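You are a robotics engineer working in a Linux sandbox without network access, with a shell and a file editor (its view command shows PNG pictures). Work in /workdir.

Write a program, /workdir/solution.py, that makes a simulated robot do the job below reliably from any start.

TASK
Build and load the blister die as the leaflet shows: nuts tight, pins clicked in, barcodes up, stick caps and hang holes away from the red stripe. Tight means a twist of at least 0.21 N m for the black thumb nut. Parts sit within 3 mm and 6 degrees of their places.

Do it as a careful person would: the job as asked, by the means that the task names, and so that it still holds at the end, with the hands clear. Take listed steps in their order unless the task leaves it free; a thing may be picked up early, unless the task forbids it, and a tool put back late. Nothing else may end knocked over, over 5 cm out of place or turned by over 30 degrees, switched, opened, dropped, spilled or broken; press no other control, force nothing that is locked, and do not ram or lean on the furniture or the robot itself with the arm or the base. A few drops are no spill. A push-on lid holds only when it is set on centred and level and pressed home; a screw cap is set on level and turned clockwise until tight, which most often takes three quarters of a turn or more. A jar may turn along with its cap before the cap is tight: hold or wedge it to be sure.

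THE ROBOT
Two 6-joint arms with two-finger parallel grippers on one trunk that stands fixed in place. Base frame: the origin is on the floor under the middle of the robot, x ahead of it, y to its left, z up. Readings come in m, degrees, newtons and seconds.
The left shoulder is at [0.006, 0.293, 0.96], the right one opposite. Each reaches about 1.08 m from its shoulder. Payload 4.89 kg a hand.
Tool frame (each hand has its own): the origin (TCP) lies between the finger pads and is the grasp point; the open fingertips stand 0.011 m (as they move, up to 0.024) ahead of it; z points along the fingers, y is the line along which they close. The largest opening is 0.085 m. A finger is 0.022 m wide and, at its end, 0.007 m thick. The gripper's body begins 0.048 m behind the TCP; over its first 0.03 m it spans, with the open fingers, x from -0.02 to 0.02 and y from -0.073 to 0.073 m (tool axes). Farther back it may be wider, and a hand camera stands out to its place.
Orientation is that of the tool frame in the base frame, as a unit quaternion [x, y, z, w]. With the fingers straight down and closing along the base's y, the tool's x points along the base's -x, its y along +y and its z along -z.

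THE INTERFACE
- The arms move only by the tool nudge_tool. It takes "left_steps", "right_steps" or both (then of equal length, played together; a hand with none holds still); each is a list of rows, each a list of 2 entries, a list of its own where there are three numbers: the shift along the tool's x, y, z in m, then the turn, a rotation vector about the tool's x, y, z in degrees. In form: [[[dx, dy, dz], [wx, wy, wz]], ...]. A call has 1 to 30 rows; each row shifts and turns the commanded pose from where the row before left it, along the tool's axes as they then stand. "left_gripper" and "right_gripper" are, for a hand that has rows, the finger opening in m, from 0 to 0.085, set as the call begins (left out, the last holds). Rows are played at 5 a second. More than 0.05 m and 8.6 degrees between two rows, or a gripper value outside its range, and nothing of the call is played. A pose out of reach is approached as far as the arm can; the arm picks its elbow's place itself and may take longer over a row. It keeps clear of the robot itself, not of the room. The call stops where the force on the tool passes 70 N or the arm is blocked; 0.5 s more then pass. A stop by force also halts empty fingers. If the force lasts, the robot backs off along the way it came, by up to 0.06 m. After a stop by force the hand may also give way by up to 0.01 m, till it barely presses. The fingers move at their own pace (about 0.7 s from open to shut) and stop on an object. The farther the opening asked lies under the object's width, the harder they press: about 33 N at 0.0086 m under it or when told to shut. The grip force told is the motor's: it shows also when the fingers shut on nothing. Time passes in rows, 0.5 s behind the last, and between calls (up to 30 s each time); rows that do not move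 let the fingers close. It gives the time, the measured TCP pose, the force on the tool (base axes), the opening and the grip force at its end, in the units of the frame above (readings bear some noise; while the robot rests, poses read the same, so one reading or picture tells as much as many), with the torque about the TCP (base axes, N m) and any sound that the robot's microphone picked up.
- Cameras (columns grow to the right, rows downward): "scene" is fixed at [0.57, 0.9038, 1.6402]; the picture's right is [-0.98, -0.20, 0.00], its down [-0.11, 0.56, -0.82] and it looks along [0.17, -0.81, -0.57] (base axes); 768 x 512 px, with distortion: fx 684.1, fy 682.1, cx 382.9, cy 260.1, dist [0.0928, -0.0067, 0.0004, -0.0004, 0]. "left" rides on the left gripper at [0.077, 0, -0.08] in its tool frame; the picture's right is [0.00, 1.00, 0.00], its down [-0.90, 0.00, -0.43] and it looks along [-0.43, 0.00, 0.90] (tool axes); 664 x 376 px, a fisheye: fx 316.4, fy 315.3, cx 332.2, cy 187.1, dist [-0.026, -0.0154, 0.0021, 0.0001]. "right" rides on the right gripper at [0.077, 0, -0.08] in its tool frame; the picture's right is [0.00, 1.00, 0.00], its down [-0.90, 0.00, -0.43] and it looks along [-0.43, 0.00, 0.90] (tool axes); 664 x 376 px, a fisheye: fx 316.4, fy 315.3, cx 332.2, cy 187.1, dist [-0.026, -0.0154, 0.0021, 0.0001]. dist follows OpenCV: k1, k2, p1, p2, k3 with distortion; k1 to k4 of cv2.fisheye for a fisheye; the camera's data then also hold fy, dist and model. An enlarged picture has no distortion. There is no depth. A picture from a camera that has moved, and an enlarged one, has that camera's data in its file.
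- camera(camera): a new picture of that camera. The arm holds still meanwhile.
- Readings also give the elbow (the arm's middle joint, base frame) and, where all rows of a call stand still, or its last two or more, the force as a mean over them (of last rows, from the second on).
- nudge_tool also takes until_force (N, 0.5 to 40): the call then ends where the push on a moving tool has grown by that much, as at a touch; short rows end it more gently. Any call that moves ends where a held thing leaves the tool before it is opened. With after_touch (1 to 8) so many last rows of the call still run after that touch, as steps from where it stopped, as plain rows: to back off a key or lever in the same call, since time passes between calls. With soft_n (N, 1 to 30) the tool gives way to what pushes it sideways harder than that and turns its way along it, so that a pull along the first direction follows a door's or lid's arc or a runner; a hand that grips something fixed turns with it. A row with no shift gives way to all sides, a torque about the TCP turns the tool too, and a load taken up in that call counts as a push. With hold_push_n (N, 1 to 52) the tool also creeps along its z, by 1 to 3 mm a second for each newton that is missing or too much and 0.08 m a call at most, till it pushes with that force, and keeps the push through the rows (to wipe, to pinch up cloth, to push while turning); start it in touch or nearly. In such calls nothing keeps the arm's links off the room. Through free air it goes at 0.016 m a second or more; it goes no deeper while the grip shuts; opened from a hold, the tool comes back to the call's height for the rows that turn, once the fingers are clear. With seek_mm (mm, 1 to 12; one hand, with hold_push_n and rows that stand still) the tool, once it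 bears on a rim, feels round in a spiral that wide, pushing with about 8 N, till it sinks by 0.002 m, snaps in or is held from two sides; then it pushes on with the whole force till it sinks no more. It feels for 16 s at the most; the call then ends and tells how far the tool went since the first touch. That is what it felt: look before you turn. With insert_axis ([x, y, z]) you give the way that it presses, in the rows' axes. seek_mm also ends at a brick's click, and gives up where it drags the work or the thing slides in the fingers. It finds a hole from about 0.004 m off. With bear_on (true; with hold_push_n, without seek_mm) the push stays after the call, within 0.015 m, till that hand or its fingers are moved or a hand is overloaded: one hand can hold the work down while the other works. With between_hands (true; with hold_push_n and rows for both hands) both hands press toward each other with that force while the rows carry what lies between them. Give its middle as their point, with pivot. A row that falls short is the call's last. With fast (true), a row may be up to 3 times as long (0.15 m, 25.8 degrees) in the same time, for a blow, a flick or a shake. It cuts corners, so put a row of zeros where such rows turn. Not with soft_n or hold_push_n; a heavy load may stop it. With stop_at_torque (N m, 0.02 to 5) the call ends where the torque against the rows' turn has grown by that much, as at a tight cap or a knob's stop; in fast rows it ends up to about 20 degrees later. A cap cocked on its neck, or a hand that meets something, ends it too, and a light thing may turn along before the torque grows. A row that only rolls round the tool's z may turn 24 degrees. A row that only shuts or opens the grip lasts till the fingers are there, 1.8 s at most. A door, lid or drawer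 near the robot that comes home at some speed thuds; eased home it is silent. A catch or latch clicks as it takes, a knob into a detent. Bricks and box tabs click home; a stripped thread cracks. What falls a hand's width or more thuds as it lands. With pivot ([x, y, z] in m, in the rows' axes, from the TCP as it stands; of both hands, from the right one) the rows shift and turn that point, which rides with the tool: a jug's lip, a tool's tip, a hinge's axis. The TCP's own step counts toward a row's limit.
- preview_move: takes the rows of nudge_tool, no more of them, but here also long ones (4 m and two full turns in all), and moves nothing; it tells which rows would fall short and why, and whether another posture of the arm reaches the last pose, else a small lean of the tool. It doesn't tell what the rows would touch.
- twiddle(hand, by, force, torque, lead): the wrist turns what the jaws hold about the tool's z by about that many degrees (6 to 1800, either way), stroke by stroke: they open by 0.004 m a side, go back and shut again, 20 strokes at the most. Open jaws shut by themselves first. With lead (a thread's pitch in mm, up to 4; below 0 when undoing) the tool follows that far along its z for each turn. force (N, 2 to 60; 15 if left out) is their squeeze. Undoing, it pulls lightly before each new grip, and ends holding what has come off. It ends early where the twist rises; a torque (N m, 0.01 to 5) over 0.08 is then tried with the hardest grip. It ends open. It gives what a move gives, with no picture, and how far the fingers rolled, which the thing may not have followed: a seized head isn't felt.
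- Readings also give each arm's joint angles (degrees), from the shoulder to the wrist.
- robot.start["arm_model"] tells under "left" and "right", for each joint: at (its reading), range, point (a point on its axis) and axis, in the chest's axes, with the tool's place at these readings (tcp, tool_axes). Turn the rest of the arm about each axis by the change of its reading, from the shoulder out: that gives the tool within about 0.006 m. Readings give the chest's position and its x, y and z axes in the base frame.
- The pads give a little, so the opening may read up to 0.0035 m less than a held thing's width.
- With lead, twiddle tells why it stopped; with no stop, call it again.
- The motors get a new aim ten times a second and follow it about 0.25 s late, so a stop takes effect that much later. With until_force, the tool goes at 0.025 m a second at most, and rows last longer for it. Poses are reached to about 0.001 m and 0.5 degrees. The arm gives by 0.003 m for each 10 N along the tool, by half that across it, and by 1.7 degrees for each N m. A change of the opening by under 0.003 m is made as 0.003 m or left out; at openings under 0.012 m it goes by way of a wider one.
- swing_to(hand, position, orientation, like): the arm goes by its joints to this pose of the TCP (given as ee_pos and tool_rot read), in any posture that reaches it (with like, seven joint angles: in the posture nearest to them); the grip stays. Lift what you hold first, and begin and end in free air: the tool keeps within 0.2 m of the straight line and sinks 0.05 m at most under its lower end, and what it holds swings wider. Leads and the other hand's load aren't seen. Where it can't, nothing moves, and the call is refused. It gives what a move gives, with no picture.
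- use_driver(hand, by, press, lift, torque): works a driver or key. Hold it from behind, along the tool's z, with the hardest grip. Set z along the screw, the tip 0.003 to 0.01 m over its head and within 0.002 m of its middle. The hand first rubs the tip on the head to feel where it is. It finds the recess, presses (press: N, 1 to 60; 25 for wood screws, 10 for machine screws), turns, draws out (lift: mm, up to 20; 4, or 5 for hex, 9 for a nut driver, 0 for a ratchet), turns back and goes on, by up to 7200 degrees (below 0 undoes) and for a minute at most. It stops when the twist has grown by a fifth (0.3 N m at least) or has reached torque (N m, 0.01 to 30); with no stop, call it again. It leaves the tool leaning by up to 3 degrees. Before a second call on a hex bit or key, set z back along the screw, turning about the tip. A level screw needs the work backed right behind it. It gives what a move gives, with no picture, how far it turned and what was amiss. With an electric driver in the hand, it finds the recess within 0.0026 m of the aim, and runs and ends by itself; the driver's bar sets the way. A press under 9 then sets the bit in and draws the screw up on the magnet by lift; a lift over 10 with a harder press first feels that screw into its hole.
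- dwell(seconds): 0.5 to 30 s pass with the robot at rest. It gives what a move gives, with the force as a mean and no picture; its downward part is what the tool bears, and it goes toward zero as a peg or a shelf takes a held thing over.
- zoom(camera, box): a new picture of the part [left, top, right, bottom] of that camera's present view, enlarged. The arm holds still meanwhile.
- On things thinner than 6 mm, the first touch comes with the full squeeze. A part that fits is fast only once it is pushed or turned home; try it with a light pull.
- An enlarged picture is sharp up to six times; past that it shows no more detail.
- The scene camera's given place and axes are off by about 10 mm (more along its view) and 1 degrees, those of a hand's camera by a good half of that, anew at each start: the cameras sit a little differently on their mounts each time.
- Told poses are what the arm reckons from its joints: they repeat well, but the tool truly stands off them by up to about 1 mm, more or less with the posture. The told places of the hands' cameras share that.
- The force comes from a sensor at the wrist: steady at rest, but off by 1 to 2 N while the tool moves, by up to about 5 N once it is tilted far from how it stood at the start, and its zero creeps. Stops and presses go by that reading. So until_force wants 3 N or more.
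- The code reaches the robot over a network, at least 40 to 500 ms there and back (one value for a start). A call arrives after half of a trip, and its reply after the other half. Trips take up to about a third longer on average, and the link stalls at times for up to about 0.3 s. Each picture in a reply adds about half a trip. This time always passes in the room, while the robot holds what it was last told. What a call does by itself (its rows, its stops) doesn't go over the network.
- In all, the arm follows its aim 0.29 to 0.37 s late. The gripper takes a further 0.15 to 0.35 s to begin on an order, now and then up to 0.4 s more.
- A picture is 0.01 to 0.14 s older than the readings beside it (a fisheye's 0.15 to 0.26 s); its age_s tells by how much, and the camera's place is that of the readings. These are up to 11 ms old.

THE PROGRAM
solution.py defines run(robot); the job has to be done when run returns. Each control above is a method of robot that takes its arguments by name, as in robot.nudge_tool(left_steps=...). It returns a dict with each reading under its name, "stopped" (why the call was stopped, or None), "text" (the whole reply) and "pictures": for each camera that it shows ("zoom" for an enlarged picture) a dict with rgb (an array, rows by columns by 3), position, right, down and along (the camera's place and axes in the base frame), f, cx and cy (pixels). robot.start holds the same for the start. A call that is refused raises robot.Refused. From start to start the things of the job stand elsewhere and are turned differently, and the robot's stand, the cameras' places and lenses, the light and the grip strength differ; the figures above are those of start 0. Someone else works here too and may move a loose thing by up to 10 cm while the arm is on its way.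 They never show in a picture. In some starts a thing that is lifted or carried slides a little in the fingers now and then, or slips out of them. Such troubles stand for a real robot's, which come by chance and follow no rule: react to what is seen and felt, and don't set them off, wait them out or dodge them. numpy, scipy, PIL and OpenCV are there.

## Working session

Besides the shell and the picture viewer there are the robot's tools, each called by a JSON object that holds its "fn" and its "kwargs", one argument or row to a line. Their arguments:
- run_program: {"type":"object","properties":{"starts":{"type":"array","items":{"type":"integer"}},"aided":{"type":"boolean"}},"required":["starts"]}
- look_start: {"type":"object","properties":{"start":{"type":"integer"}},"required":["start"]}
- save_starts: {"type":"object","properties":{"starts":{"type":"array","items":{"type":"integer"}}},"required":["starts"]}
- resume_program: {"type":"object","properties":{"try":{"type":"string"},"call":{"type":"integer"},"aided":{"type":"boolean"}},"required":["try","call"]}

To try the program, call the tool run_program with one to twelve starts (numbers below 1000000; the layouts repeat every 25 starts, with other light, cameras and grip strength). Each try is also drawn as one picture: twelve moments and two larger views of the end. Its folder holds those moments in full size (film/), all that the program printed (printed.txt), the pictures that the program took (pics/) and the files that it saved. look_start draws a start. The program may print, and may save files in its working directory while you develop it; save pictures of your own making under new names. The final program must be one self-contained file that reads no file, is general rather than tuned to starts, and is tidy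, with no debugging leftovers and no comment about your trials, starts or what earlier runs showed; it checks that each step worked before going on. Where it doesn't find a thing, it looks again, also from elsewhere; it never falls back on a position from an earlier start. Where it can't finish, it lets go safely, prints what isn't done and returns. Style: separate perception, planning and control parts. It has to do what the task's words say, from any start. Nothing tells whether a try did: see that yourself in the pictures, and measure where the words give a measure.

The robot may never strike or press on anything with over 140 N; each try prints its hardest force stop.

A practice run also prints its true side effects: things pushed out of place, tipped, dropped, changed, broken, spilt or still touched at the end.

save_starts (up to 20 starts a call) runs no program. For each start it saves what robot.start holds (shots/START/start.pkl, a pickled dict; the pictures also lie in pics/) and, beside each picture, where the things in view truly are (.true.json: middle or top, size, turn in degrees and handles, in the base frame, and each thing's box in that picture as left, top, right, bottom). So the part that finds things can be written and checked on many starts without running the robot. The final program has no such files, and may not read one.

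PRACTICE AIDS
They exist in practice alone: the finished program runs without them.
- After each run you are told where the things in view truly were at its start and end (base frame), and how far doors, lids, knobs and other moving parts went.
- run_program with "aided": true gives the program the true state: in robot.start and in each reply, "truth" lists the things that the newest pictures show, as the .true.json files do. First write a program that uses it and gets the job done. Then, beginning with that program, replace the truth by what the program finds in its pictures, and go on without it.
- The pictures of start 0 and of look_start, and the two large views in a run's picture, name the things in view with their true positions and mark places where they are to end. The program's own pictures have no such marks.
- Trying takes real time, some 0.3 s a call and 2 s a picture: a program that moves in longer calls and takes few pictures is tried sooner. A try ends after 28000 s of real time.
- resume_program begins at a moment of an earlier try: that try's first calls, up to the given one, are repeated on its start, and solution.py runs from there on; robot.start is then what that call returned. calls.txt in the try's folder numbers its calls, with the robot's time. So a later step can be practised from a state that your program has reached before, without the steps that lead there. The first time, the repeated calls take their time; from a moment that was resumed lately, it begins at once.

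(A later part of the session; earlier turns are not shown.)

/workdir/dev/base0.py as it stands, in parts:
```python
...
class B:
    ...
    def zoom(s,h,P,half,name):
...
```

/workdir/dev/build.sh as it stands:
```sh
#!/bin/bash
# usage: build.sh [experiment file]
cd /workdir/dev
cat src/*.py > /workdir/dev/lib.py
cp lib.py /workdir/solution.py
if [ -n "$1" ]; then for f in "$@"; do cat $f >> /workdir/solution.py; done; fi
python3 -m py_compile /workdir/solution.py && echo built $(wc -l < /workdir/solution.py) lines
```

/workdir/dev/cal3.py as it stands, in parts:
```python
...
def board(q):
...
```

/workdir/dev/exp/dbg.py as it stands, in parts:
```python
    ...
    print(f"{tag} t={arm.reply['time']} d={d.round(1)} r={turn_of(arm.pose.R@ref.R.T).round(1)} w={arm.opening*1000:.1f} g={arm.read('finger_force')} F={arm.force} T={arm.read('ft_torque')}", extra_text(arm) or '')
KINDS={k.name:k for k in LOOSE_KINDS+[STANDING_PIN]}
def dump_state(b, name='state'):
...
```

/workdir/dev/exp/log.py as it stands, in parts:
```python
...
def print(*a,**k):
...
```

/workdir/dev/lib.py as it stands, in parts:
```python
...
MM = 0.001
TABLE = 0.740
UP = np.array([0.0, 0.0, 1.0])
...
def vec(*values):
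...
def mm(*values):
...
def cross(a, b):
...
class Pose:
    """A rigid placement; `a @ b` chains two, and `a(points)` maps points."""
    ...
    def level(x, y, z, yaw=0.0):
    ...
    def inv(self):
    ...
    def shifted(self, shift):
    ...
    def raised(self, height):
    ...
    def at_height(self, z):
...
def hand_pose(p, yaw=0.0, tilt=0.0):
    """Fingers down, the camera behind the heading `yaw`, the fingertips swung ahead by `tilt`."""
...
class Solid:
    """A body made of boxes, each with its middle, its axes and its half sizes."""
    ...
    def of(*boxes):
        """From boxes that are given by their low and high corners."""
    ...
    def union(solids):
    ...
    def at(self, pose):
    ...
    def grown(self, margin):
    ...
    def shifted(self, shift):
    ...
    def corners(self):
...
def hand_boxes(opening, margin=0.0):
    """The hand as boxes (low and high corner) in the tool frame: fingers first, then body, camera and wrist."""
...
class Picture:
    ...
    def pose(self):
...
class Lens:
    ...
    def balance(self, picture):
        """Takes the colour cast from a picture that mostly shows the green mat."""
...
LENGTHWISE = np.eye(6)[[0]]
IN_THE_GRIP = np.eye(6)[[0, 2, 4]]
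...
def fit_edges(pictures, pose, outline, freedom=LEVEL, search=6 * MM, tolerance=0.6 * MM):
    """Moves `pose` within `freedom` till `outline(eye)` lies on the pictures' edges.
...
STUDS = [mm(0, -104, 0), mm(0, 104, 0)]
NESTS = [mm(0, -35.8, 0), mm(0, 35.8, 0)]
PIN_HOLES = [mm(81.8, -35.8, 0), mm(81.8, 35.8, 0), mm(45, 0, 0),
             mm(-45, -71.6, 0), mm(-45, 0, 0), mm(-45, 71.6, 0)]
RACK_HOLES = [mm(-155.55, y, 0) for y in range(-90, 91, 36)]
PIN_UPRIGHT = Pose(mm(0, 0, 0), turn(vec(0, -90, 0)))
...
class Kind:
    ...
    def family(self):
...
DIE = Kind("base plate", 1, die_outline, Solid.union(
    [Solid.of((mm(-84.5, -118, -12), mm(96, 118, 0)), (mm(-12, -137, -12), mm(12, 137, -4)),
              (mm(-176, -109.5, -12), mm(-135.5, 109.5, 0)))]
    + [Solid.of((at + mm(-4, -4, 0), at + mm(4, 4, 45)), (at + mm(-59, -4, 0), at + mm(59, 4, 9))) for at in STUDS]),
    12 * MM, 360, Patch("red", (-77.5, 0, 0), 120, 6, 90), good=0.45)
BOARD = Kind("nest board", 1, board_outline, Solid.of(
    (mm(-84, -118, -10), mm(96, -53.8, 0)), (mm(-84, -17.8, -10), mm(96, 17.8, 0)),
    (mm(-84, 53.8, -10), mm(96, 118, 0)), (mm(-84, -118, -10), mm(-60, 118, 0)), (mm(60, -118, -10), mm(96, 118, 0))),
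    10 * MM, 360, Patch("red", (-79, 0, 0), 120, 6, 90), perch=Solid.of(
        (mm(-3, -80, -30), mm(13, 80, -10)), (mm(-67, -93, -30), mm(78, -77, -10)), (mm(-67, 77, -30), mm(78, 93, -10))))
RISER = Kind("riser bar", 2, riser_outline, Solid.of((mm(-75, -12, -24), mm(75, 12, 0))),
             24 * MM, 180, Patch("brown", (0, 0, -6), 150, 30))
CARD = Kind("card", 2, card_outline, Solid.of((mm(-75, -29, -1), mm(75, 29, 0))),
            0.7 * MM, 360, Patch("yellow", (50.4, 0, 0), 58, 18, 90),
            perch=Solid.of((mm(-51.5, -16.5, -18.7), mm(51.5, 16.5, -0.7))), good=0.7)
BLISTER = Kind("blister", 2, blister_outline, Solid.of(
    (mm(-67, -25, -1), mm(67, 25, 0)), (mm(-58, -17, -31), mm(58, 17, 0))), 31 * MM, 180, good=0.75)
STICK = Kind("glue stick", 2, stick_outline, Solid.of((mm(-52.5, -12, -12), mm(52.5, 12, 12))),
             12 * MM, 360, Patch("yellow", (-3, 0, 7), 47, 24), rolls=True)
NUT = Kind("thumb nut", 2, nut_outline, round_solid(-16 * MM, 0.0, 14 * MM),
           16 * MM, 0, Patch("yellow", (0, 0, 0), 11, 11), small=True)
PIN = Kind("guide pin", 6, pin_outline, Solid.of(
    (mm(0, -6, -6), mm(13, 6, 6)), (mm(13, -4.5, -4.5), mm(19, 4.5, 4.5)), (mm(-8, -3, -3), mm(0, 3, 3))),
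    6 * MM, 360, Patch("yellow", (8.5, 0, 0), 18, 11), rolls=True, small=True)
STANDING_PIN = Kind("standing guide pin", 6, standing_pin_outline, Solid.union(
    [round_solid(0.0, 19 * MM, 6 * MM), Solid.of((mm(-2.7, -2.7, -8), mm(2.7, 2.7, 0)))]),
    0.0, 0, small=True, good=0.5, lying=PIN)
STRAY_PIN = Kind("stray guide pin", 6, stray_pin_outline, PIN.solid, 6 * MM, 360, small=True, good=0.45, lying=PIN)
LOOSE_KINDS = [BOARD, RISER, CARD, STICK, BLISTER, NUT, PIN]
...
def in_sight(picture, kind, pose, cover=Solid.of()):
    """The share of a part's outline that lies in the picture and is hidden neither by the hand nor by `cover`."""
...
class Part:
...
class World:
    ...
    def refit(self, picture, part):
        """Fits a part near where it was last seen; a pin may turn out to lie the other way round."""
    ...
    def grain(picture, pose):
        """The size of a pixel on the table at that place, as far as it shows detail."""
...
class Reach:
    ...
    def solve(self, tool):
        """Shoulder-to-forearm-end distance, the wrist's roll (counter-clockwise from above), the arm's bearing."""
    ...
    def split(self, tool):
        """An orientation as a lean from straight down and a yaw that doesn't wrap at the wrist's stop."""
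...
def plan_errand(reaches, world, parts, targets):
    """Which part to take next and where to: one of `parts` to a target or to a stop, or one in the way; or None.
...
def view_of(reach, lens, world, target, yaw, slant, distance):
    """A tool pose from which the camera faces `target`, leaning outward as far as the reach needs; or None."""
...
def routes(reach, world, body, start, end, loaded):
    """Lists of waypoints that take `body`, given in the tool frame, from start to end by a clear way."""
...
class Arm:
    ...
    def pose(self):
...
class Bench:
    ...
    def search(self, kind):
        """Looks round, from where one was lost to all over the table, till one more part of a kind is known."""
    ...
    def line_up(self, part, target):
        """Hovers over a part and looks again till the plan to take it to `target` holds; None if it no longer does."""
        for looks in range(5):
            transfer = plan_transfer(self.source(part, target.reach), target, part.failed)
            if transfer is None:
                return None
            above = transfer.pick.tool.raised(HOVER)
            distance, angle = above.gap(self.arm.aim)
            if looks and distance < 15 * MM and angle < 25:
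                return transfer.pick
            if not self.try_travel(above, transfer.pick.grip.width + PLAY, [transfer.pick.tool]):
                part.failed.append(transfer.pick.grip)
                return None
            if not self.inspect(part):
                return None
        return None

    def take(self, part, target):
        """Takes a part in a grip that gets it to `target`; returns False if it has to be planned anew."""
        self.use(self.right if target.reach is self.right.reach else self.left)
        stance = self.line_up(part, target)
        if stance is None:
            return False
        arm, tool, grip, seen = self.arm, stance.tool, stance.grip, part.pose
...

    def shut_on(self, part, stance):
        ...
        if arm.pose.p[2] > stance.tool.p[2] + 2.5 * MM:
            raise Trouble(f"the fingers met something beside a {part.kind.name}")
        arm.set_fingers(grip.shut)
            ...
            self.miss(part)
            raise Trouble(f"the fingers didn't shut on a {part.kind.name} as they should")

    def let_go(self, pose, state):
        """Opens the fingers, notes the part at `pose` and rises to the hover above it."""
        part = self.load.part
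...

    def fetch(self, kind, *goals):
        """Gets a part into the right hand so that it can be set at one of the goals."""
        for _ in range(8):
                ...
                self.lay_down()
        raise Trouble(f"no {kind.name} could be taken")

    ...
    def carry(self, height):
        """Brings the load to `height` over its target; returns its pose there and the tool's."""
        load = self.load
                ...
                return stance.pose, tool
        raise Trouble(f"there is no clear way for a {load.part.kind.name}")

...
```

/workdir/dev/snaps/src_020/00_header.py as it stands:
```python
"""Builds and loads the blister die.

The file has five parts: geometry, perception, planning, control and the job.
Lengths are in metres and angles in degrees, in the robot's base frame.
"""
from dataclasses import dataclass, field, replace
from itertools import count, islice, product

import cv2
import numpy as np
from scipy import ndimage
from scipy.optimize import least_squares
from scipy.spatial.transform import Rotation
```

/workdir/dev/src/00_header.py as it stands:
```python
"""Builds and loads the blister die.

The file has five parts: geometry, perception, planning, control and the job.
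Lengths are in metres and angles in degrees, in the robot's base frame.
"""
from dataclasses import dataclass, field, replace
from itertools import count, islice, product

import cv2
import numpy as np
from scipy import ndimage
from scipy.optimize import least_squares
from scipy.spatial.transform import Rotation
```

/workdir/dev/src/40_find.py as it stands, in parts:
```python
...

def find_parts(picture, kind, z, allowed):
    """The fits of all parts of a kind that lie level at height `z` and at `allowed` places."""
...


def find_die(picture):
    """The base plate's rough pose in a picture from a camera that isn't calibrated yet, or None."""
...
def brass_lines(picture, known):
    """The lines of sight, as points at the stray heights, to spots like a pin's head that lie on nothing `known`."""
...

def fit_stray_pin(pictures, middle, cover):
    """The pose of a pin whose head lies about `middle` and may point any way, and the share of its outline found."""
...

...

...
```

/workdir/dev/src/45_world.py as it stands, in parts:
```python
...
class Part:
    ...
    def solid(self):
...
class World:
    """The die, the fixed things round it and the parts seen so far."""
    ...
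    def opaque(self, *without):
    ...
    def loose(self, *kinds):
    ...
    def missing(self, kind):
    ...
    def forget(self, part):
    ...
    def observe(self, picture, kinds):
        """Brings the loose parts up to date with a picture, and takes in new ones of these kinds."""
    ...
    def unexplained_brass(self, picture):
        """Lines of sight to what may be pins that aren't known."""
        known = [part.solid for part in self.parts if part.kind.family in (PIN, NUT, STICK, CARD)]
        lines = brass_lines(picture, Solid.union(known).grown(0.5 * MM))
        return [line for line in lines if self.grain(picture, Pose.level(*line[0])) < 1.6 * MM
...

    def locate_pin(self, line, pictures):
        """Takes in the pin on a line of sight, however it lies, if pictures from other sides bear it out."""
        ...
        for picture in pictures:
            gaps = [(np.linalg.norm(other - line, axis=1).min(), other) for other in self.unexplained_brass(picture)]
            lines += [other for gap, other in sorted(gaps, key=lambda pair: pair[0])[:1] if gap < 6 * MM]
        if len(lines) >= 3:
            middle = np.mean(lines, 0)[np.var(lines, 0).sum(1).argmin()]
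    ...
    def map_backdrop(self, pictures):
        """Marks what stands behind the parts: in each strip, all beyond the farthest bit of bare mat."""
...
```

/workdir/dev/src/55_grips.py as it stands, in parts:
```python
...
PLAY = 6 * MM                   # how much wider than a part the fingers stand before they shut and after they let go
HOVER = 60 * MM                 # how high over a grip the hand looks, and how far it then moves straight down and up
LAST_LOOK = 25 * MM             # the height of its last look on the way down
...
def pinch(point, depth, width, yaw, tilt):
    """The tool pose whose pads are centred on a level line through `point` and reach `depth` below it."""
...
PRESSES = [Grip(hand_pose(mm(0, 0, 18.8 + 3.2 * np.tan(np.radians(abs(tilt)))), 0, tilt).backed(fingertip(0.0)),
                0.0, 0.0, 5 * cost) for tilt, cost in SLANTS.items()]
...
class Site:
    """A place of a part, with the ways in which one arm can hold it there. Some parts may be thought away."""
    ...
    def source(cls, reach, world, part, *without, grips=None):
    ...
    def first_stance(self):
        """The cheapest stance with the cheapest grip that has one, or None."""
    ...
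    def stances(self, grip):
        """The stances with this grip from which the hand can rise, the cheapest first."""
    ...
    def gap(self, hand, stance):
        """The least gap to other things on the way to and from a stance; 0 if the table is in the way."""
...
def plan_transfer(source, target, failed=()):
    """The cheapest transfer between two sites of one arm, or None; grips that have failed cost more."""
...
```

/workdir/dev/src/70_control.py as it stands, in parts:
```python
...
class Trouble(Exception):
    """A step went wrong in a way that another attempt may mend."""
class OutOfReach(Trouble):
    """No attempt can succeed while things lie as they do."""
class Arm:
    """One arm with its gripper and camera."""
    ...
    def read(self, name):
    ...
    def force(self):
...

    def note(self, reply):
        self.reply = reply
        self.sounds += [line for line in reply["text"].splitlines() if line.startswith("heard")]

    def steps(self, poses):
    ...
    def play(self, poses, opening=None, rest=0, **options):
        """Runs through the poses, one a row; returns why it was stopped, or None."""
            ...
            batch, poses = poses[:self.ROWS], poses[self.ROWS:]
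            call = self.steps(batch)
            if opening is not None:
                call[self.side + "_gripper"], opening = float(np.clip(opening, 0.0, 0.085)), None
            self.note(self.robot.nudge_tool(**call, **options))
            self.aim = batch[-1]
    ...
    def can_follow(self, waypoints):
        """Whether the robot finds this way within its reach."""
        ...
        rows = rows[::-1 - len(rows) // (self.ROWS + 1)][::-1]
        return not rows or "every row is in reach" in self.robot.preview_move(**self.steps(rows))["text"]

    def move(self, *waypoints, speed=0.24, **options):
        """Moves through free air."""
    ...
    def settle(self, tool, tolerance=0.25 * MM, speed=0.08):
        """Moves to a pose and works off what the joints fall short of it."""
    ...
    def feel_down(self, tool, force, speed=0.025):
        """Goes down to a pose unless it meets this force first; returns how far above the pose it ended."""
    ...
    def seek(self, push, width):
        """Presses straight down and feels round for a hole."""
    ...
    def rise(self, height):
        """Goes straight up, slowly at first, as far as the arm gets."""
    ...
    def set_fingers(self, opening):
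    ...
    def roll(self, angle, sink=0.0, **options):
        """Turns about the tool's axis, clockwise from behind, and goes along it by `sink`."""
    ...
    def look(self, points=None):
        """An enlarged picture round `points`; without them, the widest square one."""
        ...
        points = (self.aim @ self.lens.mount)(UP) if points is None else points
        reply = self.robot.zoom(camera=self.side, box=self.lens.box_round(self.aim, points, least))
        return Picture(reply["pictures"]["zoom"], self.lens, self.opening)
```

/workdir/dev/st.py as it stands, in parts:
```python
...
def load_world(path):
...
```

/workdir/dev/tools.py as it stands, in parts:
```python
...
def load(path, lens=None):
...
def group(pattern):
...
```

View /workdir/out/a.png

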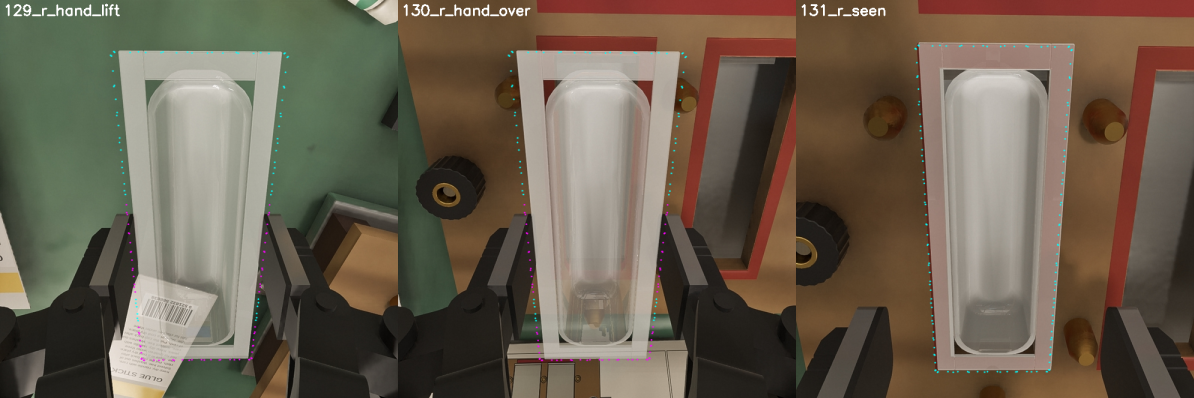

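```bash
cd /workdir/dev; sed -i 's/LOOSE_KINDS+\[STANDING_PIN\]/LOOSE_KINDS+[STANDING_PIN,STRAY_PIN]/' st.py exp/dbg.py; cat > t12.py <<'E'
from st import *
import collections
S=collections.defaultdict(list)
SE=[(RISER,STUDS,24),(BOARD,[mm(0,0,0)],34),(NUT,STUDS,50),(STANDING_PIN,PIN_HOLES,34),(BLISTER,NESTS,35),(STICK,NESTS,16.5),(CARD,NESTS,35.8)]
for s in range(50,58):
    d=f'/workdir/runs/020_start{s}'; sts=sorted(glob.glob(d+'/t*.st')); k=0; todo=[]; last=0; n=0
    steps=[]
    for l in open(d+'/log.txt'):
        m=re.search(r'(?:pic[= ]|seen |inhand )(\d+)',l)
        if m: n=max(n,int(m.group(1)))
        if l.startswith('='): steps.append((n,l.split()[1],l.split()[2]))
    if len(steps)!=len(sts): print('skip',s,len(steps),len(sts))
    for i,((n,name,ok),f) in enumerate(zip(steps,sts)):
        W,lens=load_world(f)
        fs=glob.glob(f'{d}/{n:03d}_r_seen.pk')
        if i+1<len(steps): fs+=[g for j in range(n+1,min(n+12,steps[i+1][0]-6)) for g in glob.glob(f'{d}/{j:03d}_r_p.pk')]
        for g in fs:
            p=load(g,lens['r'])
            for kind,places,h in SE:
                for pl in places:
                    seat=W.die@Pose.level(*(pl+UP*h*MM))
                    there=[q for q in W.parts if q.kind is kind and q.pose.gap(seat)[0]<0.003]
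                    part=there[0] if there else Part(kind,seat)
                    if in_sight(p,kind,seat)<0.7 or W.grain(p,seat)>0.0011: continue
                    fit=W.refit(p,part)
                    if fit.sight>0.5: S[kind.name,bool(there)].append((fit.share,fit.pose.gap(seat)[0]*1000,fit.sight))
for k,v in sorted(S.items()):
    v=np.array(v); print(k,len(v),'share',np.percentile(v[:,0],[0,5,50,95,100]).round(2),'off',np.percentile(v[:,1],[50,95,100]).round(1),'sight',np.percentile(v[:,2],[0,50]).round(2))
E
timeout 550 python3 t12.py
```

```text
('blister', False) 76 share [0.11 0.33 0.35 0.37 0.43] off [0.8 1.8 5. ] sight [0.69 0.85]
('blister', True) 47 share [0.16 0.31 0.65 0.78 0.83] off [ 1.8  9.6 10.3] sight [0.8 1. ]
('card', False) 101 share [0.06 0.07 0.2  0.4  0.44] off [ 3.1  7.6 10.4] sight [0.66 0.85]
('card', True) 20 share [0.99 0.99 1.   1.   1.  ] off [0.7 1.7 1.8] sight [0.77 1.  ]
('glue stick', False) 130 share [0.   0.   0.   0.22 0.34] off [ 3.1 11.4 22.1] sight [0.51 0.94]
('glue stick', True) 29 share [0.67 0.73 0.87 0.96 0.98] off [2.7 3.9 4.4] sight [0.75 1.  ]
('nest board', True) 30 share [0.45 0.6  0.99 1.   1.  ] off [0.7 1.  1.3] sight [0.5  0.76]
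('riser bar', False) 5 share [0.31 0.31 0.37 0.39 0.39] off [4.9 7.1 7.1] sight [0.73 0.79]
('riser bar', True) 16 share [0.92 0.93 0.98 1.   1.  ] off [0.7 1.1 1.4] sight [0.87 0.92]
('standing guide pin', False) 162 share [0.   0.   0.   0.26 0.39] off [2.6 5.3 9. ] sight [0.65 1.  ]
('standing guide pin', True) 343 share [0.54 0.71 0.92 1.   1.  ] off [0.8 1.7 2.7] sight [0.65 1.  ]
('thumb nut', False) 28 share [0.14 0.15 0.22 0.31 0.34] off [4.  6.1 6.4] sight [0.92 1.  ]
('thumb nut', True) 99 share [0.12 0.49 0.58 0.72 0.81] off [0.7 1.8 5.1] sight [0.7 1. ]
```

```bash
cd /workdir/dev; python3 - <<'E'
p='src/70_control.py'; s=open(p).read()
s=s.replace('''    def note(self, reply):
        self.reply = reply
        self.sounds += [line for line in reply["text"].splitlines() if line.startswith("heard")]
''','''    def call(self, control, **arguments):
        try:
            reply = getattr(self.robot, control)(**arguments)
        except self.robot.Refused as refusal:
            raise Trouble(f"the robot refused: {refusal}") from refusal
        self.sounds += [line for line in reply["text"].splitlines() if line.startswith("heard")]
        return reply
''')
s=s.replace('self.note(self.robot.nudge_tool(**call, **options))','self.reply = self.call("nudge_tool", **arguments, **options)')
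s=s.replace('''            call = self.steps(batch)
            if opening is not None:
                call[self.side''','''            arguments = self.steps(batch)
            if opening is not None:
                arguments[self.side''')
s=s.replace('self.robot.preview_move(**self.steps(rows))["text"]','self.call("preview_move", **self.steps(rows))["text"]')
s=s.replace('reply = self.robot.zoom(camera=','reply = self.call("zoom", camera=')
open(p,'w').write(s)

p='src/40_find.py'; s=open(p).read()
s=s.replace('''def find_parts(picture''','''def fit_load(picture, kind, pose, squeeze):
    """Where a held part is: at `pose`, unless it has clearly slid. `squeeze` is the share left of its width."""
    def outline(eye):
        return [replace(edges, points=edges.points * vec(1, squeeze, 1)) for edges in kind.outline(eye)]

    slid, slid_share = fit_edges([picture], pose, outline, LENGTHWISE, 5 * MM)
    sagged, sagged_share = fit_edges([picture], pose, outline, IN_THE_GRIP, 5 * MM)
    if sagged_share > max(0.75, slid_share + 0.3):
        return sagged
    return slid if slid_share > 0.75 and slid.gap(pose)[0] > 1.5 * MM else pose


def find_parts(picture''')
open(p,'w').write(s)

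p='src/45_world.py'; s=open(p).read()
s=s.replace('''        lines = brass_lines(picture, Solid.union(known).grown(0.5 * MM))''','''        lines = brass_lines(picture, Solid.union(known + [block for block in self.fixtures[1:]]).grown(0.5 * MM))''')
s=s.replace("known + [block for block in self.fixtures[1:]]","known + self.fixtures[1:]")
open(p,'w').write(s)
E
cat > src/72_bench.py <<'E'

# ----------------------------------------------------------------------------
# Control: both arms at the table, and looking round
# ----------------------------------------------------------------------------

@dataclass(eq=False)
class Load:
    """A part in a hand."""
    part: Part
    grip: Grip
    held: Pose                  # the part's pose in the tool frame
    origin: Pose                # where it was taken from
    target: Site


class Bench:
    """One arm works at a time while the other is parked; the right one builds."""

    def __init__(self, robot):
        self.right, self.left = Arm(robot, "right"), Arm(robot, "left")
        self.arm, self.load, self.world = self.right, None, None

    @staticmethod
    def parking(arm):
        return hand_pose(vec(0.5, -0.5 * arm.reach.sign, 1.05))

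    def park(self):
        self.travel(self.parking(self.arm), 0.085)

    def use(self, arm):
        if arm is not self.arm:
            self.park()
            self.arm = arm

    def try_travel(self, tool, opening=None, beyond=()):
        """Takes the working hand to a pose by a clear route that can go on to those `beyond`, if there is one."""
        arm, load = self.arm, self.load
        body = [Solid.of(*hand_boxes(max(arm.opening, opening or 0)))]
        body += [load.part.kind.solid.at(load.held)] if load else []
        for waypoints in islice(routes(arm.reach, self.world, Solid.union(body), arm.aim, tool, bool(load)), 5):
            if arm.can_follow([*waypoints, *beyond]):
                arm.move(*waypoints, speed=0.14 if load else 0.24, opening=opening, rest=2)
                return True
        return False

    def travel(self, tool, opening=None):
        if not self.try_travel(tool, opening):
            raise Trouble("there is no clear way for the hand")

    def face(self, target, yaw=0, slant=-10, distance=0.34):
        """Turns the working camera on a place; returns whether it could."""
        tool = view_of(self.arm.reach, self.arm.lens, self.world, target, yaw, slant, distance)
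        try:
            return tool is not None and self.try_travel(tool, 0.085)
        except Trouble:
            return False

    def close_look(self, kind, pose):
        margin = 25 * MM if kind.small else 10 * MM
        return self.arm.look(kind.solid.at(pose).grown(margin * vec(1, 1, 0)).corners)


class Scout:
    """Looks round with the hand cameras and keeps the world up to date."""
    FIRST_VIEWS = [(0.82, -0.2), (0.72, -0.3), (0.8, -0.05), (0.8, -0.45), (0.65, -0.1)]
    # Views are given by yaw, slant and distance.
    CALIBRATION_VIEWS = [(0, -20, 0.34), (0, 0, 0.23), (80, 0, 0.23), (80, -10, 0.32), (150, 0, 0.28),
                         (-100, -10, 0.32), (-100, 0, 0.23)]
    CLOSE_VIEWS = [(0, 0, 0.22), (100, 0, 0.22), (-100, 0, 0.22), (0, -25, 0.22)]
    ROUND_VIEWS = [(0, -10, 0.3), (100, -10, 0.25), (-100, -10, 0.25)]
    SEARCH_VIEWS = [(0, -10, 0.26), (100, 5, 0.26), (-100, 5, 0.26)]

    def __init__(self, bench):
        self.bench = bench

    @property
    def world(self):
        return self.bench.world

    def survey(self):
        """Calibrates both cameras and maps the table."""
        bench = self.bench
        bench.use(bench.right)
        bench.world = World(self.locate_die())
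        die, pictures = self.calibrate(0, 0.0)
        bench.world = World(die)
        pictures += self.sweep([(-130, 0), (-130, -240), (-130, -480), (110, -480), (110, -240), (110, 0)])
        bench.use(bench.left)
        left_side = self.sweep([(-130, 400), (-130, 220), (110, 400), (110, 220)])
        bench.left.lens.balance(left_side[0])
        self.calibrate(-40, 0.03)
        for picture in (pictures + left_side) * 2:
            self.world.observe(picture, LOOSE_KINDS)
            picture.cache.clear()
        self.world.map_backdrop(pictures + left_side)

    def locate_die(self):
        left, right = self.bench.left, self.bench.right
        left.move(self.bench.parking(left))
        for x, y in self.FIRST_VIEWS:
            right.move(hand_pose(vec(x, y, 1.04), 0, -10), opening=0.085, rest=2)
            picture = right.look()
            right.lens.balance(picture)
            if die := find_die(picture):
                return die
        raise Trouble("the base plate is not to be seen")

    def calibrate(self, yaw, farther):
        """Finds the working camera's mount, and the die's place, from several looks at the die."""
        arm, die, pictures = self.bench.arm, self.world.die, []
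        for turn_on in (0, 25, -25):
            pictures += [arm.look() for view_yaw, slant, distance in self.CALIBRATION_VIEWS
                         if self.bench.face(die(mm(-38, 0, 0)), yaw + turn_on + view_yaw, slant, distance + farther)]
            arm.lens.mount = arm.lens.told
            pose, misfit = calibrate(arm.lens, pictures, die, DIE.outline)
            if misfit < 1.2:
                return pose, pictures
        raise Trouble(f"the {arm.side} camera's pictures of the base plate don't agree")

    def sweep(self, spots):
        pictures = [self.bench.arm.look() for x, y in spots if self.bench.face(self.world.die(mm(x, y, -12)))]
        if not pictures:
            raise Trouble("the table can't be looked over")
        return pictures

    def scan(self, kind, looks):
        """Looks at places from given views till one more part of a kind is known; returns whether it is."""
        bench, world, examined = self.bench, self.world, []
        wanted = world.missing(kind) - 1
        for spot, view in looks:
            bench.use(bench.left if world.die.inv(spot)[1] > 0.3 else bench.right)
            if bench.face(spot, *view):
                picture = bench.arm.look()
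                world.observe(picture, [other for other in LOOSE_KINDS if other is not PIN and world.missing(other) > 0])
                for line in world.unexplained_brass(picture) if kind.family is PIN else []:
                    if world.missing(kind) > wanted and sum(crosses(line, other) for other in examined) < 2:
                        examined.append(line)
                        self.examine(line)
            if world.missing(kind) <= wanted:
                return True
        return False

    def examine(self, line):
        """Looks closely, from several sides, at what may be a pin on a line of sight."""
        spot = next((point for point in line if self.world.opaque().distance(point) > 4 * MM), line[0])
        region = Solid.of((spot - mm(35, 35, 5), spot + mm(35, 35, 20))).corners
        pictures = [self.bench.arm.look(region) for view in self.CLOSE_VIEWS if self.bench.face(spot, *view)]
        self.world.locate_pin(line, pictures)

    def round_loss(self, kind):
        """The looks at the place where a part of a kind was lost, if one was."""
        lost = self.world.lost.get(kind.family)
        return [] if lost is None else [(vec(*lost[:2], TABLE), view) for view in self.ROUND_VIEWS]

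    def search(self, kind):
        """Looks from where one was lost to all over the table, till one more part of a kind is known."""
        near = self.world.lost.get(kind.family, self.world.die.p)
        spots = [self.world.die(mm(x, y, -12)) for x in (-160, -30, 100) for y in range(-540, 460, 140)]
        spots.sort(key=lambda spot: np.linalg.norm(spot - near))
        if not self.scan(kind, self.round_loss(kind) + [(spot, view) for view in self.SEARCH_VIEWS for spot in spots]):
            raise OutOfReach(f"a {kind.family.name} is not to be found")

    def miss(self, part):
        """Forgets a part that isn't where it should be, and looks round that place."""
        arm = self.bench.arm
        self.world.forget(part)
        arm.rise(max(0.0, TABLE + 0.09 - arm.aim.p[2]))
        if self.world.missing(part.kind) > 0:
            self.scan(part.kind, self.round_loss(part.kind))

    def inspect(self, part):
        """Brings a part's pose up to date from where the hand stands; returns whether it is still there."""
        picture = self.bench.close_look(part.kind, part.pose)
        fit = self.world.refit(picture, part)
        if fit.sight < 0.4:
            return True
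        if fit.share > part.kind.good:
            part.pose, part.grain = fit.pose, self.world.grain(picture, fit.pose)
            return True
        self.miss(part)
        return False

    def sits(self, part):
        """Whether a part is at its noted place; looks from other sides before it says no."""
        for view in [None] + self.CLOSE_VIEWS:
            if view is None or self.bench.face(part.pose.p, *view):
                fit = self.world.refit(self.bench.close_look(part.kind, part.pose), part)
                distance, angle = fit.pose.gap(part.pose)
                if fit.merit > 0.5 and distance < (6 if part.kind is STICK else 3) * MM and angle < 5:
                    return True
        return False

E
cat > src/75_handling.py <<'E'

# ----------------------------------------------------------------------------
# Control: carrying parts
# ----------------------------------------------------------------------------

class Carrier:
    """Takes parts up, carries them and sets them down."""
    PROBES = [(0, 0), (1.6, 0), (-1.6, 0), (0, 1.6), (0, -1.6), (3.2, 0), (-3.2, 0)]

    def __init__(self, bench, scout):
        self.bench, self.scout = bench, scout

    @property
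    def world(self):
        return self.bench.world

    @property
    def arm(self):
        return self.bench.arm

    def fetch(self, kind, *goals):
        """Gets a part into the right hand so that it can be set at one of the goals."""
        reaches = [self.bench.right.reach, self.bench.left.reach]
        kinds = [kind] + [STRAY_PIN] * (kind is PIN)
        if not self.world.loose(*kinds):
            self.scout.search(kind)
        for _ in range(10):
            if not self.world.loose(*kinds):
                break
            targets = [Site.seat(reaches[0], self.world, kind, goal) for goal in goals]
            errand = plan_errand(reaches, self.world, self.world.loose(*kinds), targets)
            if errand is None:
                return self.look_again(kinds)
            if self.take(*errand):
                if errand[1] in targets:
                    return None
                self.lay_down().failed.clear()
        raise Trouble(f"no {kind.name} could be taken")

    def look_again(self, kinds):
        """Checks on parts that can't be reached where they are noted; it is final if they are all there."""
        for part in self.world.loose(*kinds):
            self.bench.use(self.bench.left if self.world.die.inv(part.pose.p)[1] > 0.3 else self.bench.right)
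            if not self.scout.sits(part):
                self.scout.miss(part)
                raise Trouble(f"a {part.kind.name} is not where it was seen")
        raise OutOfReach(f"no {kinds[0].name} can be reached")

    def line_up(self, part, target):
        """Hovers over a part and looks again till the plan to take it to `target` holds; None if it no longer does."""
        for looks in range(5):
            transfer = plan_transfer(Site.source(target.reach, self.world, part), target, part.failed)
            if transfer is None:
                return None
            above = transfer.pick.tool.raised(HOVER)
            distance, angle = above.gap(self.arm.aim)
            if looks and distance < 15 * MM and angle < 25:
                return transfer.pick
            if not self.bench.try_travel(above, transfer.pick.grip.width + PLAY, [transfer.pick.tool]):
                part.failed.append(transfer.pick.grip)
                return None
            if not self.scout.inspect(part):
                return None
        return None

    def take(self, part, target):
        """Takes a part in a grip that gets it to `target`; returns False if it has to be planned anew."""
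        self.bench.use(self.bench.right if target.reach is self.bench.right.reach else self.bench.left)
        stance = self.line_up(part, target)
        if stance is None:
            return False
        arm, tool, grip, seen = self.arm, stance.tool, stance.grip, part.pose
        arm.move(tool.raised(HOVER - 10 * MM), opening=grip.width + PLAY)
        arm.settle(tool.raised(LAST_LOOK), 0.5 * MM)
        if not self.scout.inspect(part):
            return False
        if part.pose.gap(seen)[0] > 2.5 * MM or part.pose.gap(seen)[1] > 10:
            arm.rise(HOVER - LAST_LOOK)
            return False
        part.failed.append(grip)
        self.shut_on(part, stance)
        held = arm.pose.inv(stance.pose.raised((arm.pose.p[2] - tool.p[2]) * grip.grounded).p)
        held = replace(grip.tool.inv, p=held * vec(1, 0, 1) + grip.tool.inv.p * vec(0, 1, 0))
        self.bench.load, part.state = Load(part, grip, held, stance.pose, target), "held"
        if stance.exit.any():
            arm.move(arm.aim.raised(stance.exit[2]), arm.aim.shifted(stance.exit), speed=0.03)
        arm.rise(HOVER)
        self.check_load()
        return True

    def shut_on(self, part, stance):
        arm, grip = self.arm, stance.grip
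        arm.feel_down(stance.tool.raised(-1.5 * MM * grip.grounded), 5.0)
        if arm.pose.p[2] > stance.tool.p[2] + 2.5 * MM:
            raise Trouble(f"the fingers met something beside a {part.kind.name}")
        arm.set_fingers(grip.shut)
        as_expected = abs(arm.opening - grip.width) < 4 * MM or abs(arm.opening - grip.shut) < 1.5 * MM
        if not arm.holding or grip.exact and not as_expected:
            arm.set_fingers(grip.width + PLAY)
            self.scout.miss(part)
            raise Trouble(f"the fingers didn't shut on a {part.kind.name} as they should")

    def check_load(self):
        if not self.arm.holding:
            raise Trouble(f"a {self.bench.load.part.kind.name} has slipped out of the fingers")

    def gauge_load(self):
        """Looks how the load sits in the fingers. A lying pin is too small for that, and is felt into its hole."""
        load, kind = self.bench.load, self.bench.load.part.kind
        if load.grip.exact and kind is not PIN:
            picture = self.bench.close_look(kind, self.arm.aim @ load.held)
            squeeze = self.arm.opening / load.grip.width if kind is BLISTER else 1.0
            load.held = picture.tool.inv @ fit_load(picture, kind, picture.tool @ load.held, squeeze)

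    def carry(self, height):
        """Brings the load to `height` over its target; returns its pose there and the tool's."""
        load = self.bench.load
        for stance in islice(load.target.stances(load.grip), 5):
            if self.bench.try_travel(stance.tool.raised(height + 15 * MM), beyond=[stance.tool]):
                self.check_load()
                self.gauge_load()
                tool = stance.pose @ load.held.inv
                self.arm.settle(tool.raised(height))
                self.check_load()
                return stance.pose, tool
        raise Trouble(f"there is no clear way for a {load.part.kind.name}")

    def find_hole(self, tool, entry, inside, force):
        """Lowers a pin from `entry` above a pose, and a little beside it, till it gets within `inside` of it."""
        across = tool.R[:, 1]
        ahead = cross(across, UP)
        for x, y in self.PROBES:
            aim = tool.shifted((x * ahead + y * across) * MM)
            if x or y:
                self.arm.move(self.arm.aim.at_height(tool.p[2] + entry), speed=0.05)
                self.arm.settle(aim.raised(entry))
            height = self.arm.feel_down(aim, force)
            self.check_load()
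            if height < inside:
                return True
        return False

    def let_go(self, pose, state):
        """Opens the fingers, notes the part at `pose` and rises to the hover above it."""
        load = self.bench.load
        self.arm.set_fingers(load.grip.width + PLAY)
        load.part.pose, load.part.state, self.bench.load = pose, state, None
        self.arm.rise(HOVER)
        return load.part

    def lay_down(self):
        """Sets the load down at its target as a loose part."""
        load = self.bench.load
        pose, tool = self.carry(25 * MM)
        if load.target.kind is STANDING_PIN:
            self.find_hole(tool, 11 * MM, 5 * MM, 4.0)
        else:
            self.arm.feel_down(tool, 4.0)
        load.part.kind = load.target.kind
        return self.let_go(pose.levelled, "loose")

    def recover(self):
        """After trouble: puts back what the hand still holds, or frees the hand and looks for what it has lost."""
        arm, load = self.arm, self.bench.load
        arm.play([], rest=2)
        if load and arm.holding:
            arm.rise(max(0.0, min(HOVER, TABLE + 0.13 - arm.aim.p[2])))
            load.target = Site(arm.reach, self.world, load.part.kind, load.origin, load.part)
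            self.lay_down()
            return
        if arm.holding:
            arm.set_fingers(arm.opening + PLAY)
        self.bench.load = None
        if load:
            load.part.pose = arm.pose @ load.held
            self.scout.miss(load.part)
        elif self.world:
            arm.rise(max(0.0, min(HOVER, TABLE + 0.13 - arm.aim.p[2])))
            self.world.observe(arm.look(), [kind for kind in LOOSE_KINDS if kind is not PIN])

    def free_hand(self):
        """Leaves the hand empty, if need be by setting its load down on whatever lies below."""
        for _ in range(2):
            with suppress(Trouble):
                return self.recover() if self.bench.load else None
        if load := self.bench.load:
            self.arm.feel_down(self.arm.aim.raised(TABLE - load.part.kind.solid.at(self.arm.aim @ load.held)
                                                   .corners[:, 2].min()), 4.0)
            self.let_go(self.arm.pose @ load.held, "loose")
        return None

E
cat > src/80_job.py <<'E'

# ----------------------------------------------------------------------------
# The job
# ----------------------------------------------------------------------------

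class Job:
    """The leaflet's steps. The pins lie flat, so each is first stood in the rack and then taken from above."""
    ATTEMPTS = 8
    TIGHT, LEAD = 0.24, 1.25 * MM
    HARDEST_PRESS = 50.0

    def __init__(self, robot):
        self.bench = Bench(robot)
        self.scout = Scout(self.bench)
        self.carrier = Carrier(self.bench, self.scout)
        self.arm = self.bench.right

    @property
    def world(self):
        return self.bench.world

    def seat(self, place, height):
        return self.world.die @ Pose.level(*(place + UP * height * MM))

    def steps(self):
        """Each step's name, its method and its place on the die."""
        groups = [("riser bar", self.set_riser, STUDS), ("nest board", self.set_board, [mm(0, 0, 0)]),
                  ("thumb nut", self.screw_on_nut, STUDS), ("guide pin", self.click_in_pin, PIN_HOLES),
                  ("blister", self.load_blister, NESTS), ("glue stick", self.load_stick, NESTS),
                  ("card", self.load_card, NESTS)]
        return [(f"{name} {n} of {len(places)}", method, place)
                for name, method, places in groups for n, place in enumerate(places, 1)]

    def work(self):
        """Does the steps in their order till one fails; returns the names of those that aren't done."""
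        steps = self.steps()
        if self.persist(self.scout.survey):
            all(self.persist(self.rack_pins, wanted) for wanted in range(1, PIN.count + 1))
            while steps and self.persist(*steps[0][1:]):
                steps.pop(0)
        return [name for name, _, _ in steps]

    def persist(self, action, *arguments):
        """Repeats an action till it has worked; returns whether it has. Either way the hand ends empty."""
        for attempt in range(self.ATTEMPTS):
            try:
                if attempt:
                    self.carrier.recover()
                action(*arguments)
                return True
            except OutOfReach as trouble:
                print("Giving up:", trouble)
                break
            except Trouble as trouble:
                print("Trying again:", trouble)
        with suppress(Trouble):
            self.carrier.free_hand()
        return False

    def seated(self, kind, seat):
        """The part that is at a seat already, from an earlier attempt or because it has slipped in; or None."""
        for part in self.world.parts:
            if part.kind is kind and np.linalg.norm((part.pose.p - seat.p)[:2]) < 3 * MM and part.state == "home":
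                return part
        part = Part(kind, seat, state="home")
        if kind.family in self.world.lost and self.world.missing(kind) > 0:
            self.bench.use(self.arm)
            if self.scout.sits(part):
                self.world.parts.append(part)
                return part
        return None

    def confirm(self, part):
        """Looks whether a part that was let go sits at its place."""
        if not self.scout.sits(part):
            self.scout.miss(part)
            raise Trouble(f"a {part.kind.name} doesn't sit at its place")

    def rack_pins(self, wanted):
        """Stands pins in the rack till so many stand there or in the board."""
        while sum(part.kind is STANDING_PIN for part in self.world.parts) < wanted:
            if self.world.loose(PIN, STRAY_PIN):
                self.rack_pin()
            else:
                self.scout.search(PIN)

    def rack_pin(self):
        taken = Solid.union(part.solid for part in self.world.loose(STANDING_PIN))
        holes = [hole for hole in self.world.die(RACK_HOLES) if taken.distance(hole) > 5 * MM]
        self.carrier.fetch(PIN, *(Pose(hole + UP * 3.5 * MM, PIN_UPRIGHT.R) for hole in holes))
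        pose, tool = self.carrier.carry(7 * MM)
        if not self.carrier.find_hole(tool, 7 * MM, 2 * MM, 4.0):
            raise Trouble("a guide pin doesn't find its hole in the rack")
        self.bench.load.part.kind = STANDING_PIN
        pin = self.carrier.let_go(Pose.level(*pose.raised(-3.5 * MM).p), "loose")
        pin.failed.clear()
        self.confirm(pin)

    def thread_on(self, kind, seat, entry):
        """Lowers a part over the studs."""
        self.carrier.fetch(kind, seat)
        _, tool = self.carrier.carry(entry + 3 * MM)
        for _ in range(3):
            height = self.arm.feel_down(tool.raised(-2 * MM), 8.0)
            self.carrier.check_load()
            if height < 5 * MM:
                return self.carrier.let_go(seat, "home")
            self.arm.seek(10.0, 4 * MM)
        raise Trouble(f"a {kind.name} doesn't go over the studs")

    def set_riser(self, stud):
        seat = self.seat(stud, 24)
        self.confirm(self.seated(RISER, seat) or self.thread_on(RISER, seat, 45 * MM))

    def set_board(self, middle):
        seat = self.seat(middle, 34)
        self.confirm(self.seated(BOARD, seat) or self.thread_on(BOARD, seat, 21 * MM))

    def screw_on_nut(self, stud):
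        start, seat = self.seat(stud, 57.6), self.seat(stud, 50)
        self.tighten(self.seated(NUT, start) or self.start_nut(start), seat)

    def start_nut(self, start):
        """Sets a nut on the top of its stud."""
        self.carrier.fetch(NUT, start.raised(3.4 * MM))
        _, tool = self.carrier.carry(3 * MM)
        if self.arm.feel_down(tool.raised(-6 * MM), 5.0) > 4.5 * MM:
            self.arm.seek(6.0, 3 * MM)
        self.carrier.check_load()
        return self.carrier.let_go(start, "home")

    def tighten(self, nut, seat):
        """Runs a nut down in long, light strokes, then draws it up in small steps with a hard grip."""
        arm, light, hard = self.arm, 25 * MM, 16 * MM
        grip = pinch(mm(0, 0, -8), 4.5 * MM, 28 * MM, 0, 0)
        self.bench.travel((nut.pose @ grip).raised(HOVER), 28 * MM + PLAY)
        arm.settle((nut.pose @ grip).raised(17 * MM))
        if arm.feel_down(nut.pose @ grip, 5.0) > 5 * MM:
            raise Trouble("the fingers don't get round a thumb nut")
        for stroke in range(16):
            self.regrip(nut, light, 150)
            sink = min(self.LEAD * 300 / 360, arm.aim.p[2] - (seat @ grip).p[2])
            resists = arm.roll(300, sink, stop_at_torque=0.08)
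            nut.pose = nut.pose.at_height(arm.aim.p[2] - grip.p[2])
            if (resists or stroke > 11) and self.draw_up(self.regrip(nut, hard, 100)):
                break
        else:
            raise Trouble("a thumb nut doesn't get tight")
        arm.set_fingers(28 * MM + PLAY)
        nut.pose = seat
        arm.rise(HOVER)

    def regrip(self, nut, shut, roll):
        """Opens, turns the wrist back to this roll and shuts again; returns the twist read with open fingers."""
        self.arm.set_fingers(28 * MM + PLAY)
        self.arm.roll(self.arm.reach.solve(self.arm.aim)[1] - roll, rest=4)
        idle = self.arm.twist
        self.arm.set_fingers(shut)
        if not self.arm.holding or self.arm.opening < 25.5 * MM:
            self.arm.set_fingers(28 * MM + PLAY)
            self.scout.miss(nut)
            raise Trouble("a thumb nut isn't on its stud")
        return idle

    def draw_up(self, idle):
        """Turns on in small steps till the readings add up to a twist well over that of a tight nut."""
        excess = 0.0
        for _ in range(40):
            self.arm.roll(3.0, rest=1)
            excess += max(0.0, self.arm.twist - idle - self.TIGHT)
            if excess > 0.2:
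                return True
        return False

    def click_in_pin(self, hole):
        seat = self.seat(hole, 34)
        for pin in self.world.loose(STANDING_PIN):
            if pin.pose.gap(seat)[0] < 3 * MM:
                pin.state = "home"
        self.arm.sounds.clear()
        pin = self.seated(STANDING_PIN, seat) or self.start_pin(seat)
        self.press_home(pin)
        self.confirm(pin)

    def start_pin(self, seat):
        """Stands a pin in its hole in the board."""
        self.rack_pins(1 + sum(part.kind is STANDING_PIN and part.state == "home" for part in self.world.parts))
        self.carrier.fetch(STANDING_PIN, seat)
        _, tool = self.carrier.carry(10.5 * MM)
        self.arm.sounds.clear()
        if not self.carrier.find_hole(tool, 10.5 * MM, 7.2 * MM, 10.0):
            raise Trouble("a guide pin doesn't find its hole in the board")
        return self.carrier.let_go(seat, "home")

    def press_home(self, pin):
        """Presses on a pin's tip with the shut fingers, harder and harder till it clicks."""
        arm, stance = self.arm, Site.source(self.arm.reach, self.world, pin, grips=PRESSES).first_stance()
        if stance is None:
            raise OutOfReach("a guide pin can't be pressed")
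        tool = stance.tool
        self.bench.travel(tool.raised(30 * MM), 0.0)
        arm.settle(tool.raised(9 * MM))
        idle = arm.force[2]
        arm.feel_down(tool.raised(-4 * MM), 5.0, speed=0.012)
        clicked = False
        while not clicked and 2.0 < arm.force[2] - idle < self.HARDEST_PRESS:
            arm.play([arm.aim.raised(-4 * MM)], rest=1)
            clicked = any("snap" in sound for sound in arm.sounds)
        height = arm.pose.p[2] - tool.p[2]
        arm.move(arm.aim.at_height(tool.p[2] + 20 * MM), speed=0.05)
        arm.move(tool.raised(HOVER), opening=30 * MM, speed=0.1, rest=2)
        if not clicked and abs(height) > 2 * MM:
            self.confirm(pin)
            raise Trouble("a guide pin doesn't click in")

    def lay_in(self, kind, seat, clear, drop):
        """Lowers a light part from `clear` above its seat and lets it go from `drop` above it."""
        self.carrier.fetch(kind, seat.raised(drop))
        _, tool = self.carrier.carry(clear - drop)
        if self.arm.feel_down(tool, 3.0) > 3 * MM:
            raise Trouble(f"a {kind.name} doesn't go into its nest")
        return self.carrier.let_go(seat, "home")

    def load_blister(self, nest):
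        seat = self.seat(nest, 35)
        self.confirm(self.seated(BLISTER, seat) or self.lay_in(BLISTER, seat, 34 * MM, 7 * MM))

    def load_stick(self, nest):
        seat = self.seat(nest, 16.5)
        self.confirm(self.seated(STICK, seat) or self.lay_in(STICK, seat, 40 * MM, 24 * MM))

    def load_card(self, nest):
        seat = self.seat(nest, 35.8)
        self.confirm(self.seated(CARD, seat) or self.lay_in(CARD, seat, 22 * MM, 6 * MM))


def run(robot):
    job = Job(robot)
    undone = job.work()
    if job.world:
        job.persist(job.bench.park)
    print("Not done: " + ", ".join(undone) if undone else "Done: the die is built and loaded.")
E
python3 - <<'E'
p='/workdir/dev/src/00_header.py'; s=open(p).read()
s=s.replace("from dataclasses","from contextlib import suppress\nfrom dataclasses"); open(p,'w').write(s)
p='/workdir/dev/src/40_find.py'; s=open(p).read()
s=s.replace('''def fit_stray_pin(''','''def crosses(line, other):
    """Whether two lines of sight may lead to the same pin."""
    return np.linalg.norm(line - other, axis=1).min() < 6 * MM


def fit_stray_pin(''')
open(p,'w').write(s)
p='/workdir/dev/src/45_world.py'; s=open(p).read()
s=s.replace('''            gaps = [(np.linalg.norm(other - line, axis=1).min(), other) for other in self.unexplained_brass(picture)]
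            lines += [other for gap, other in sorted(gaps, key=lambda pair: pair[0])[:1] if gap < 6 * MM]
''','''            lines += [other for other in self.unexplained_brass(picture) if crosses(line, other)][:1]
''')
open(p,'w').write(s)
E
./build.sh; awk 'length>120{print FILENAME": "FNR}' src/*.py; grep -h "snap\|heard" /workdir/runs/020_start5[4-7]/log.txt | sed 's/.*\[.heard/heard/' | cut -c1-100 | sort | uniq -c | sort -rn | head
```

```text
built 2170 lines
src/35_parts.py: 126
src/72_bench.py: 134
     12 heard: snap']
      2 heard: snap', 'stops so far: 1, the hardest at 70 N', 'stopped in row 6 (right hand): the force on t
      1 heard: snap', 'stops so far: 3, the hardest at 70 N', 'stopped in row 6 (right hand): the force on t
      1 heard: snap', 'stops so far: 2, the hardest at 70 N', 'stopped in row 6 (right hand): the force on t
```

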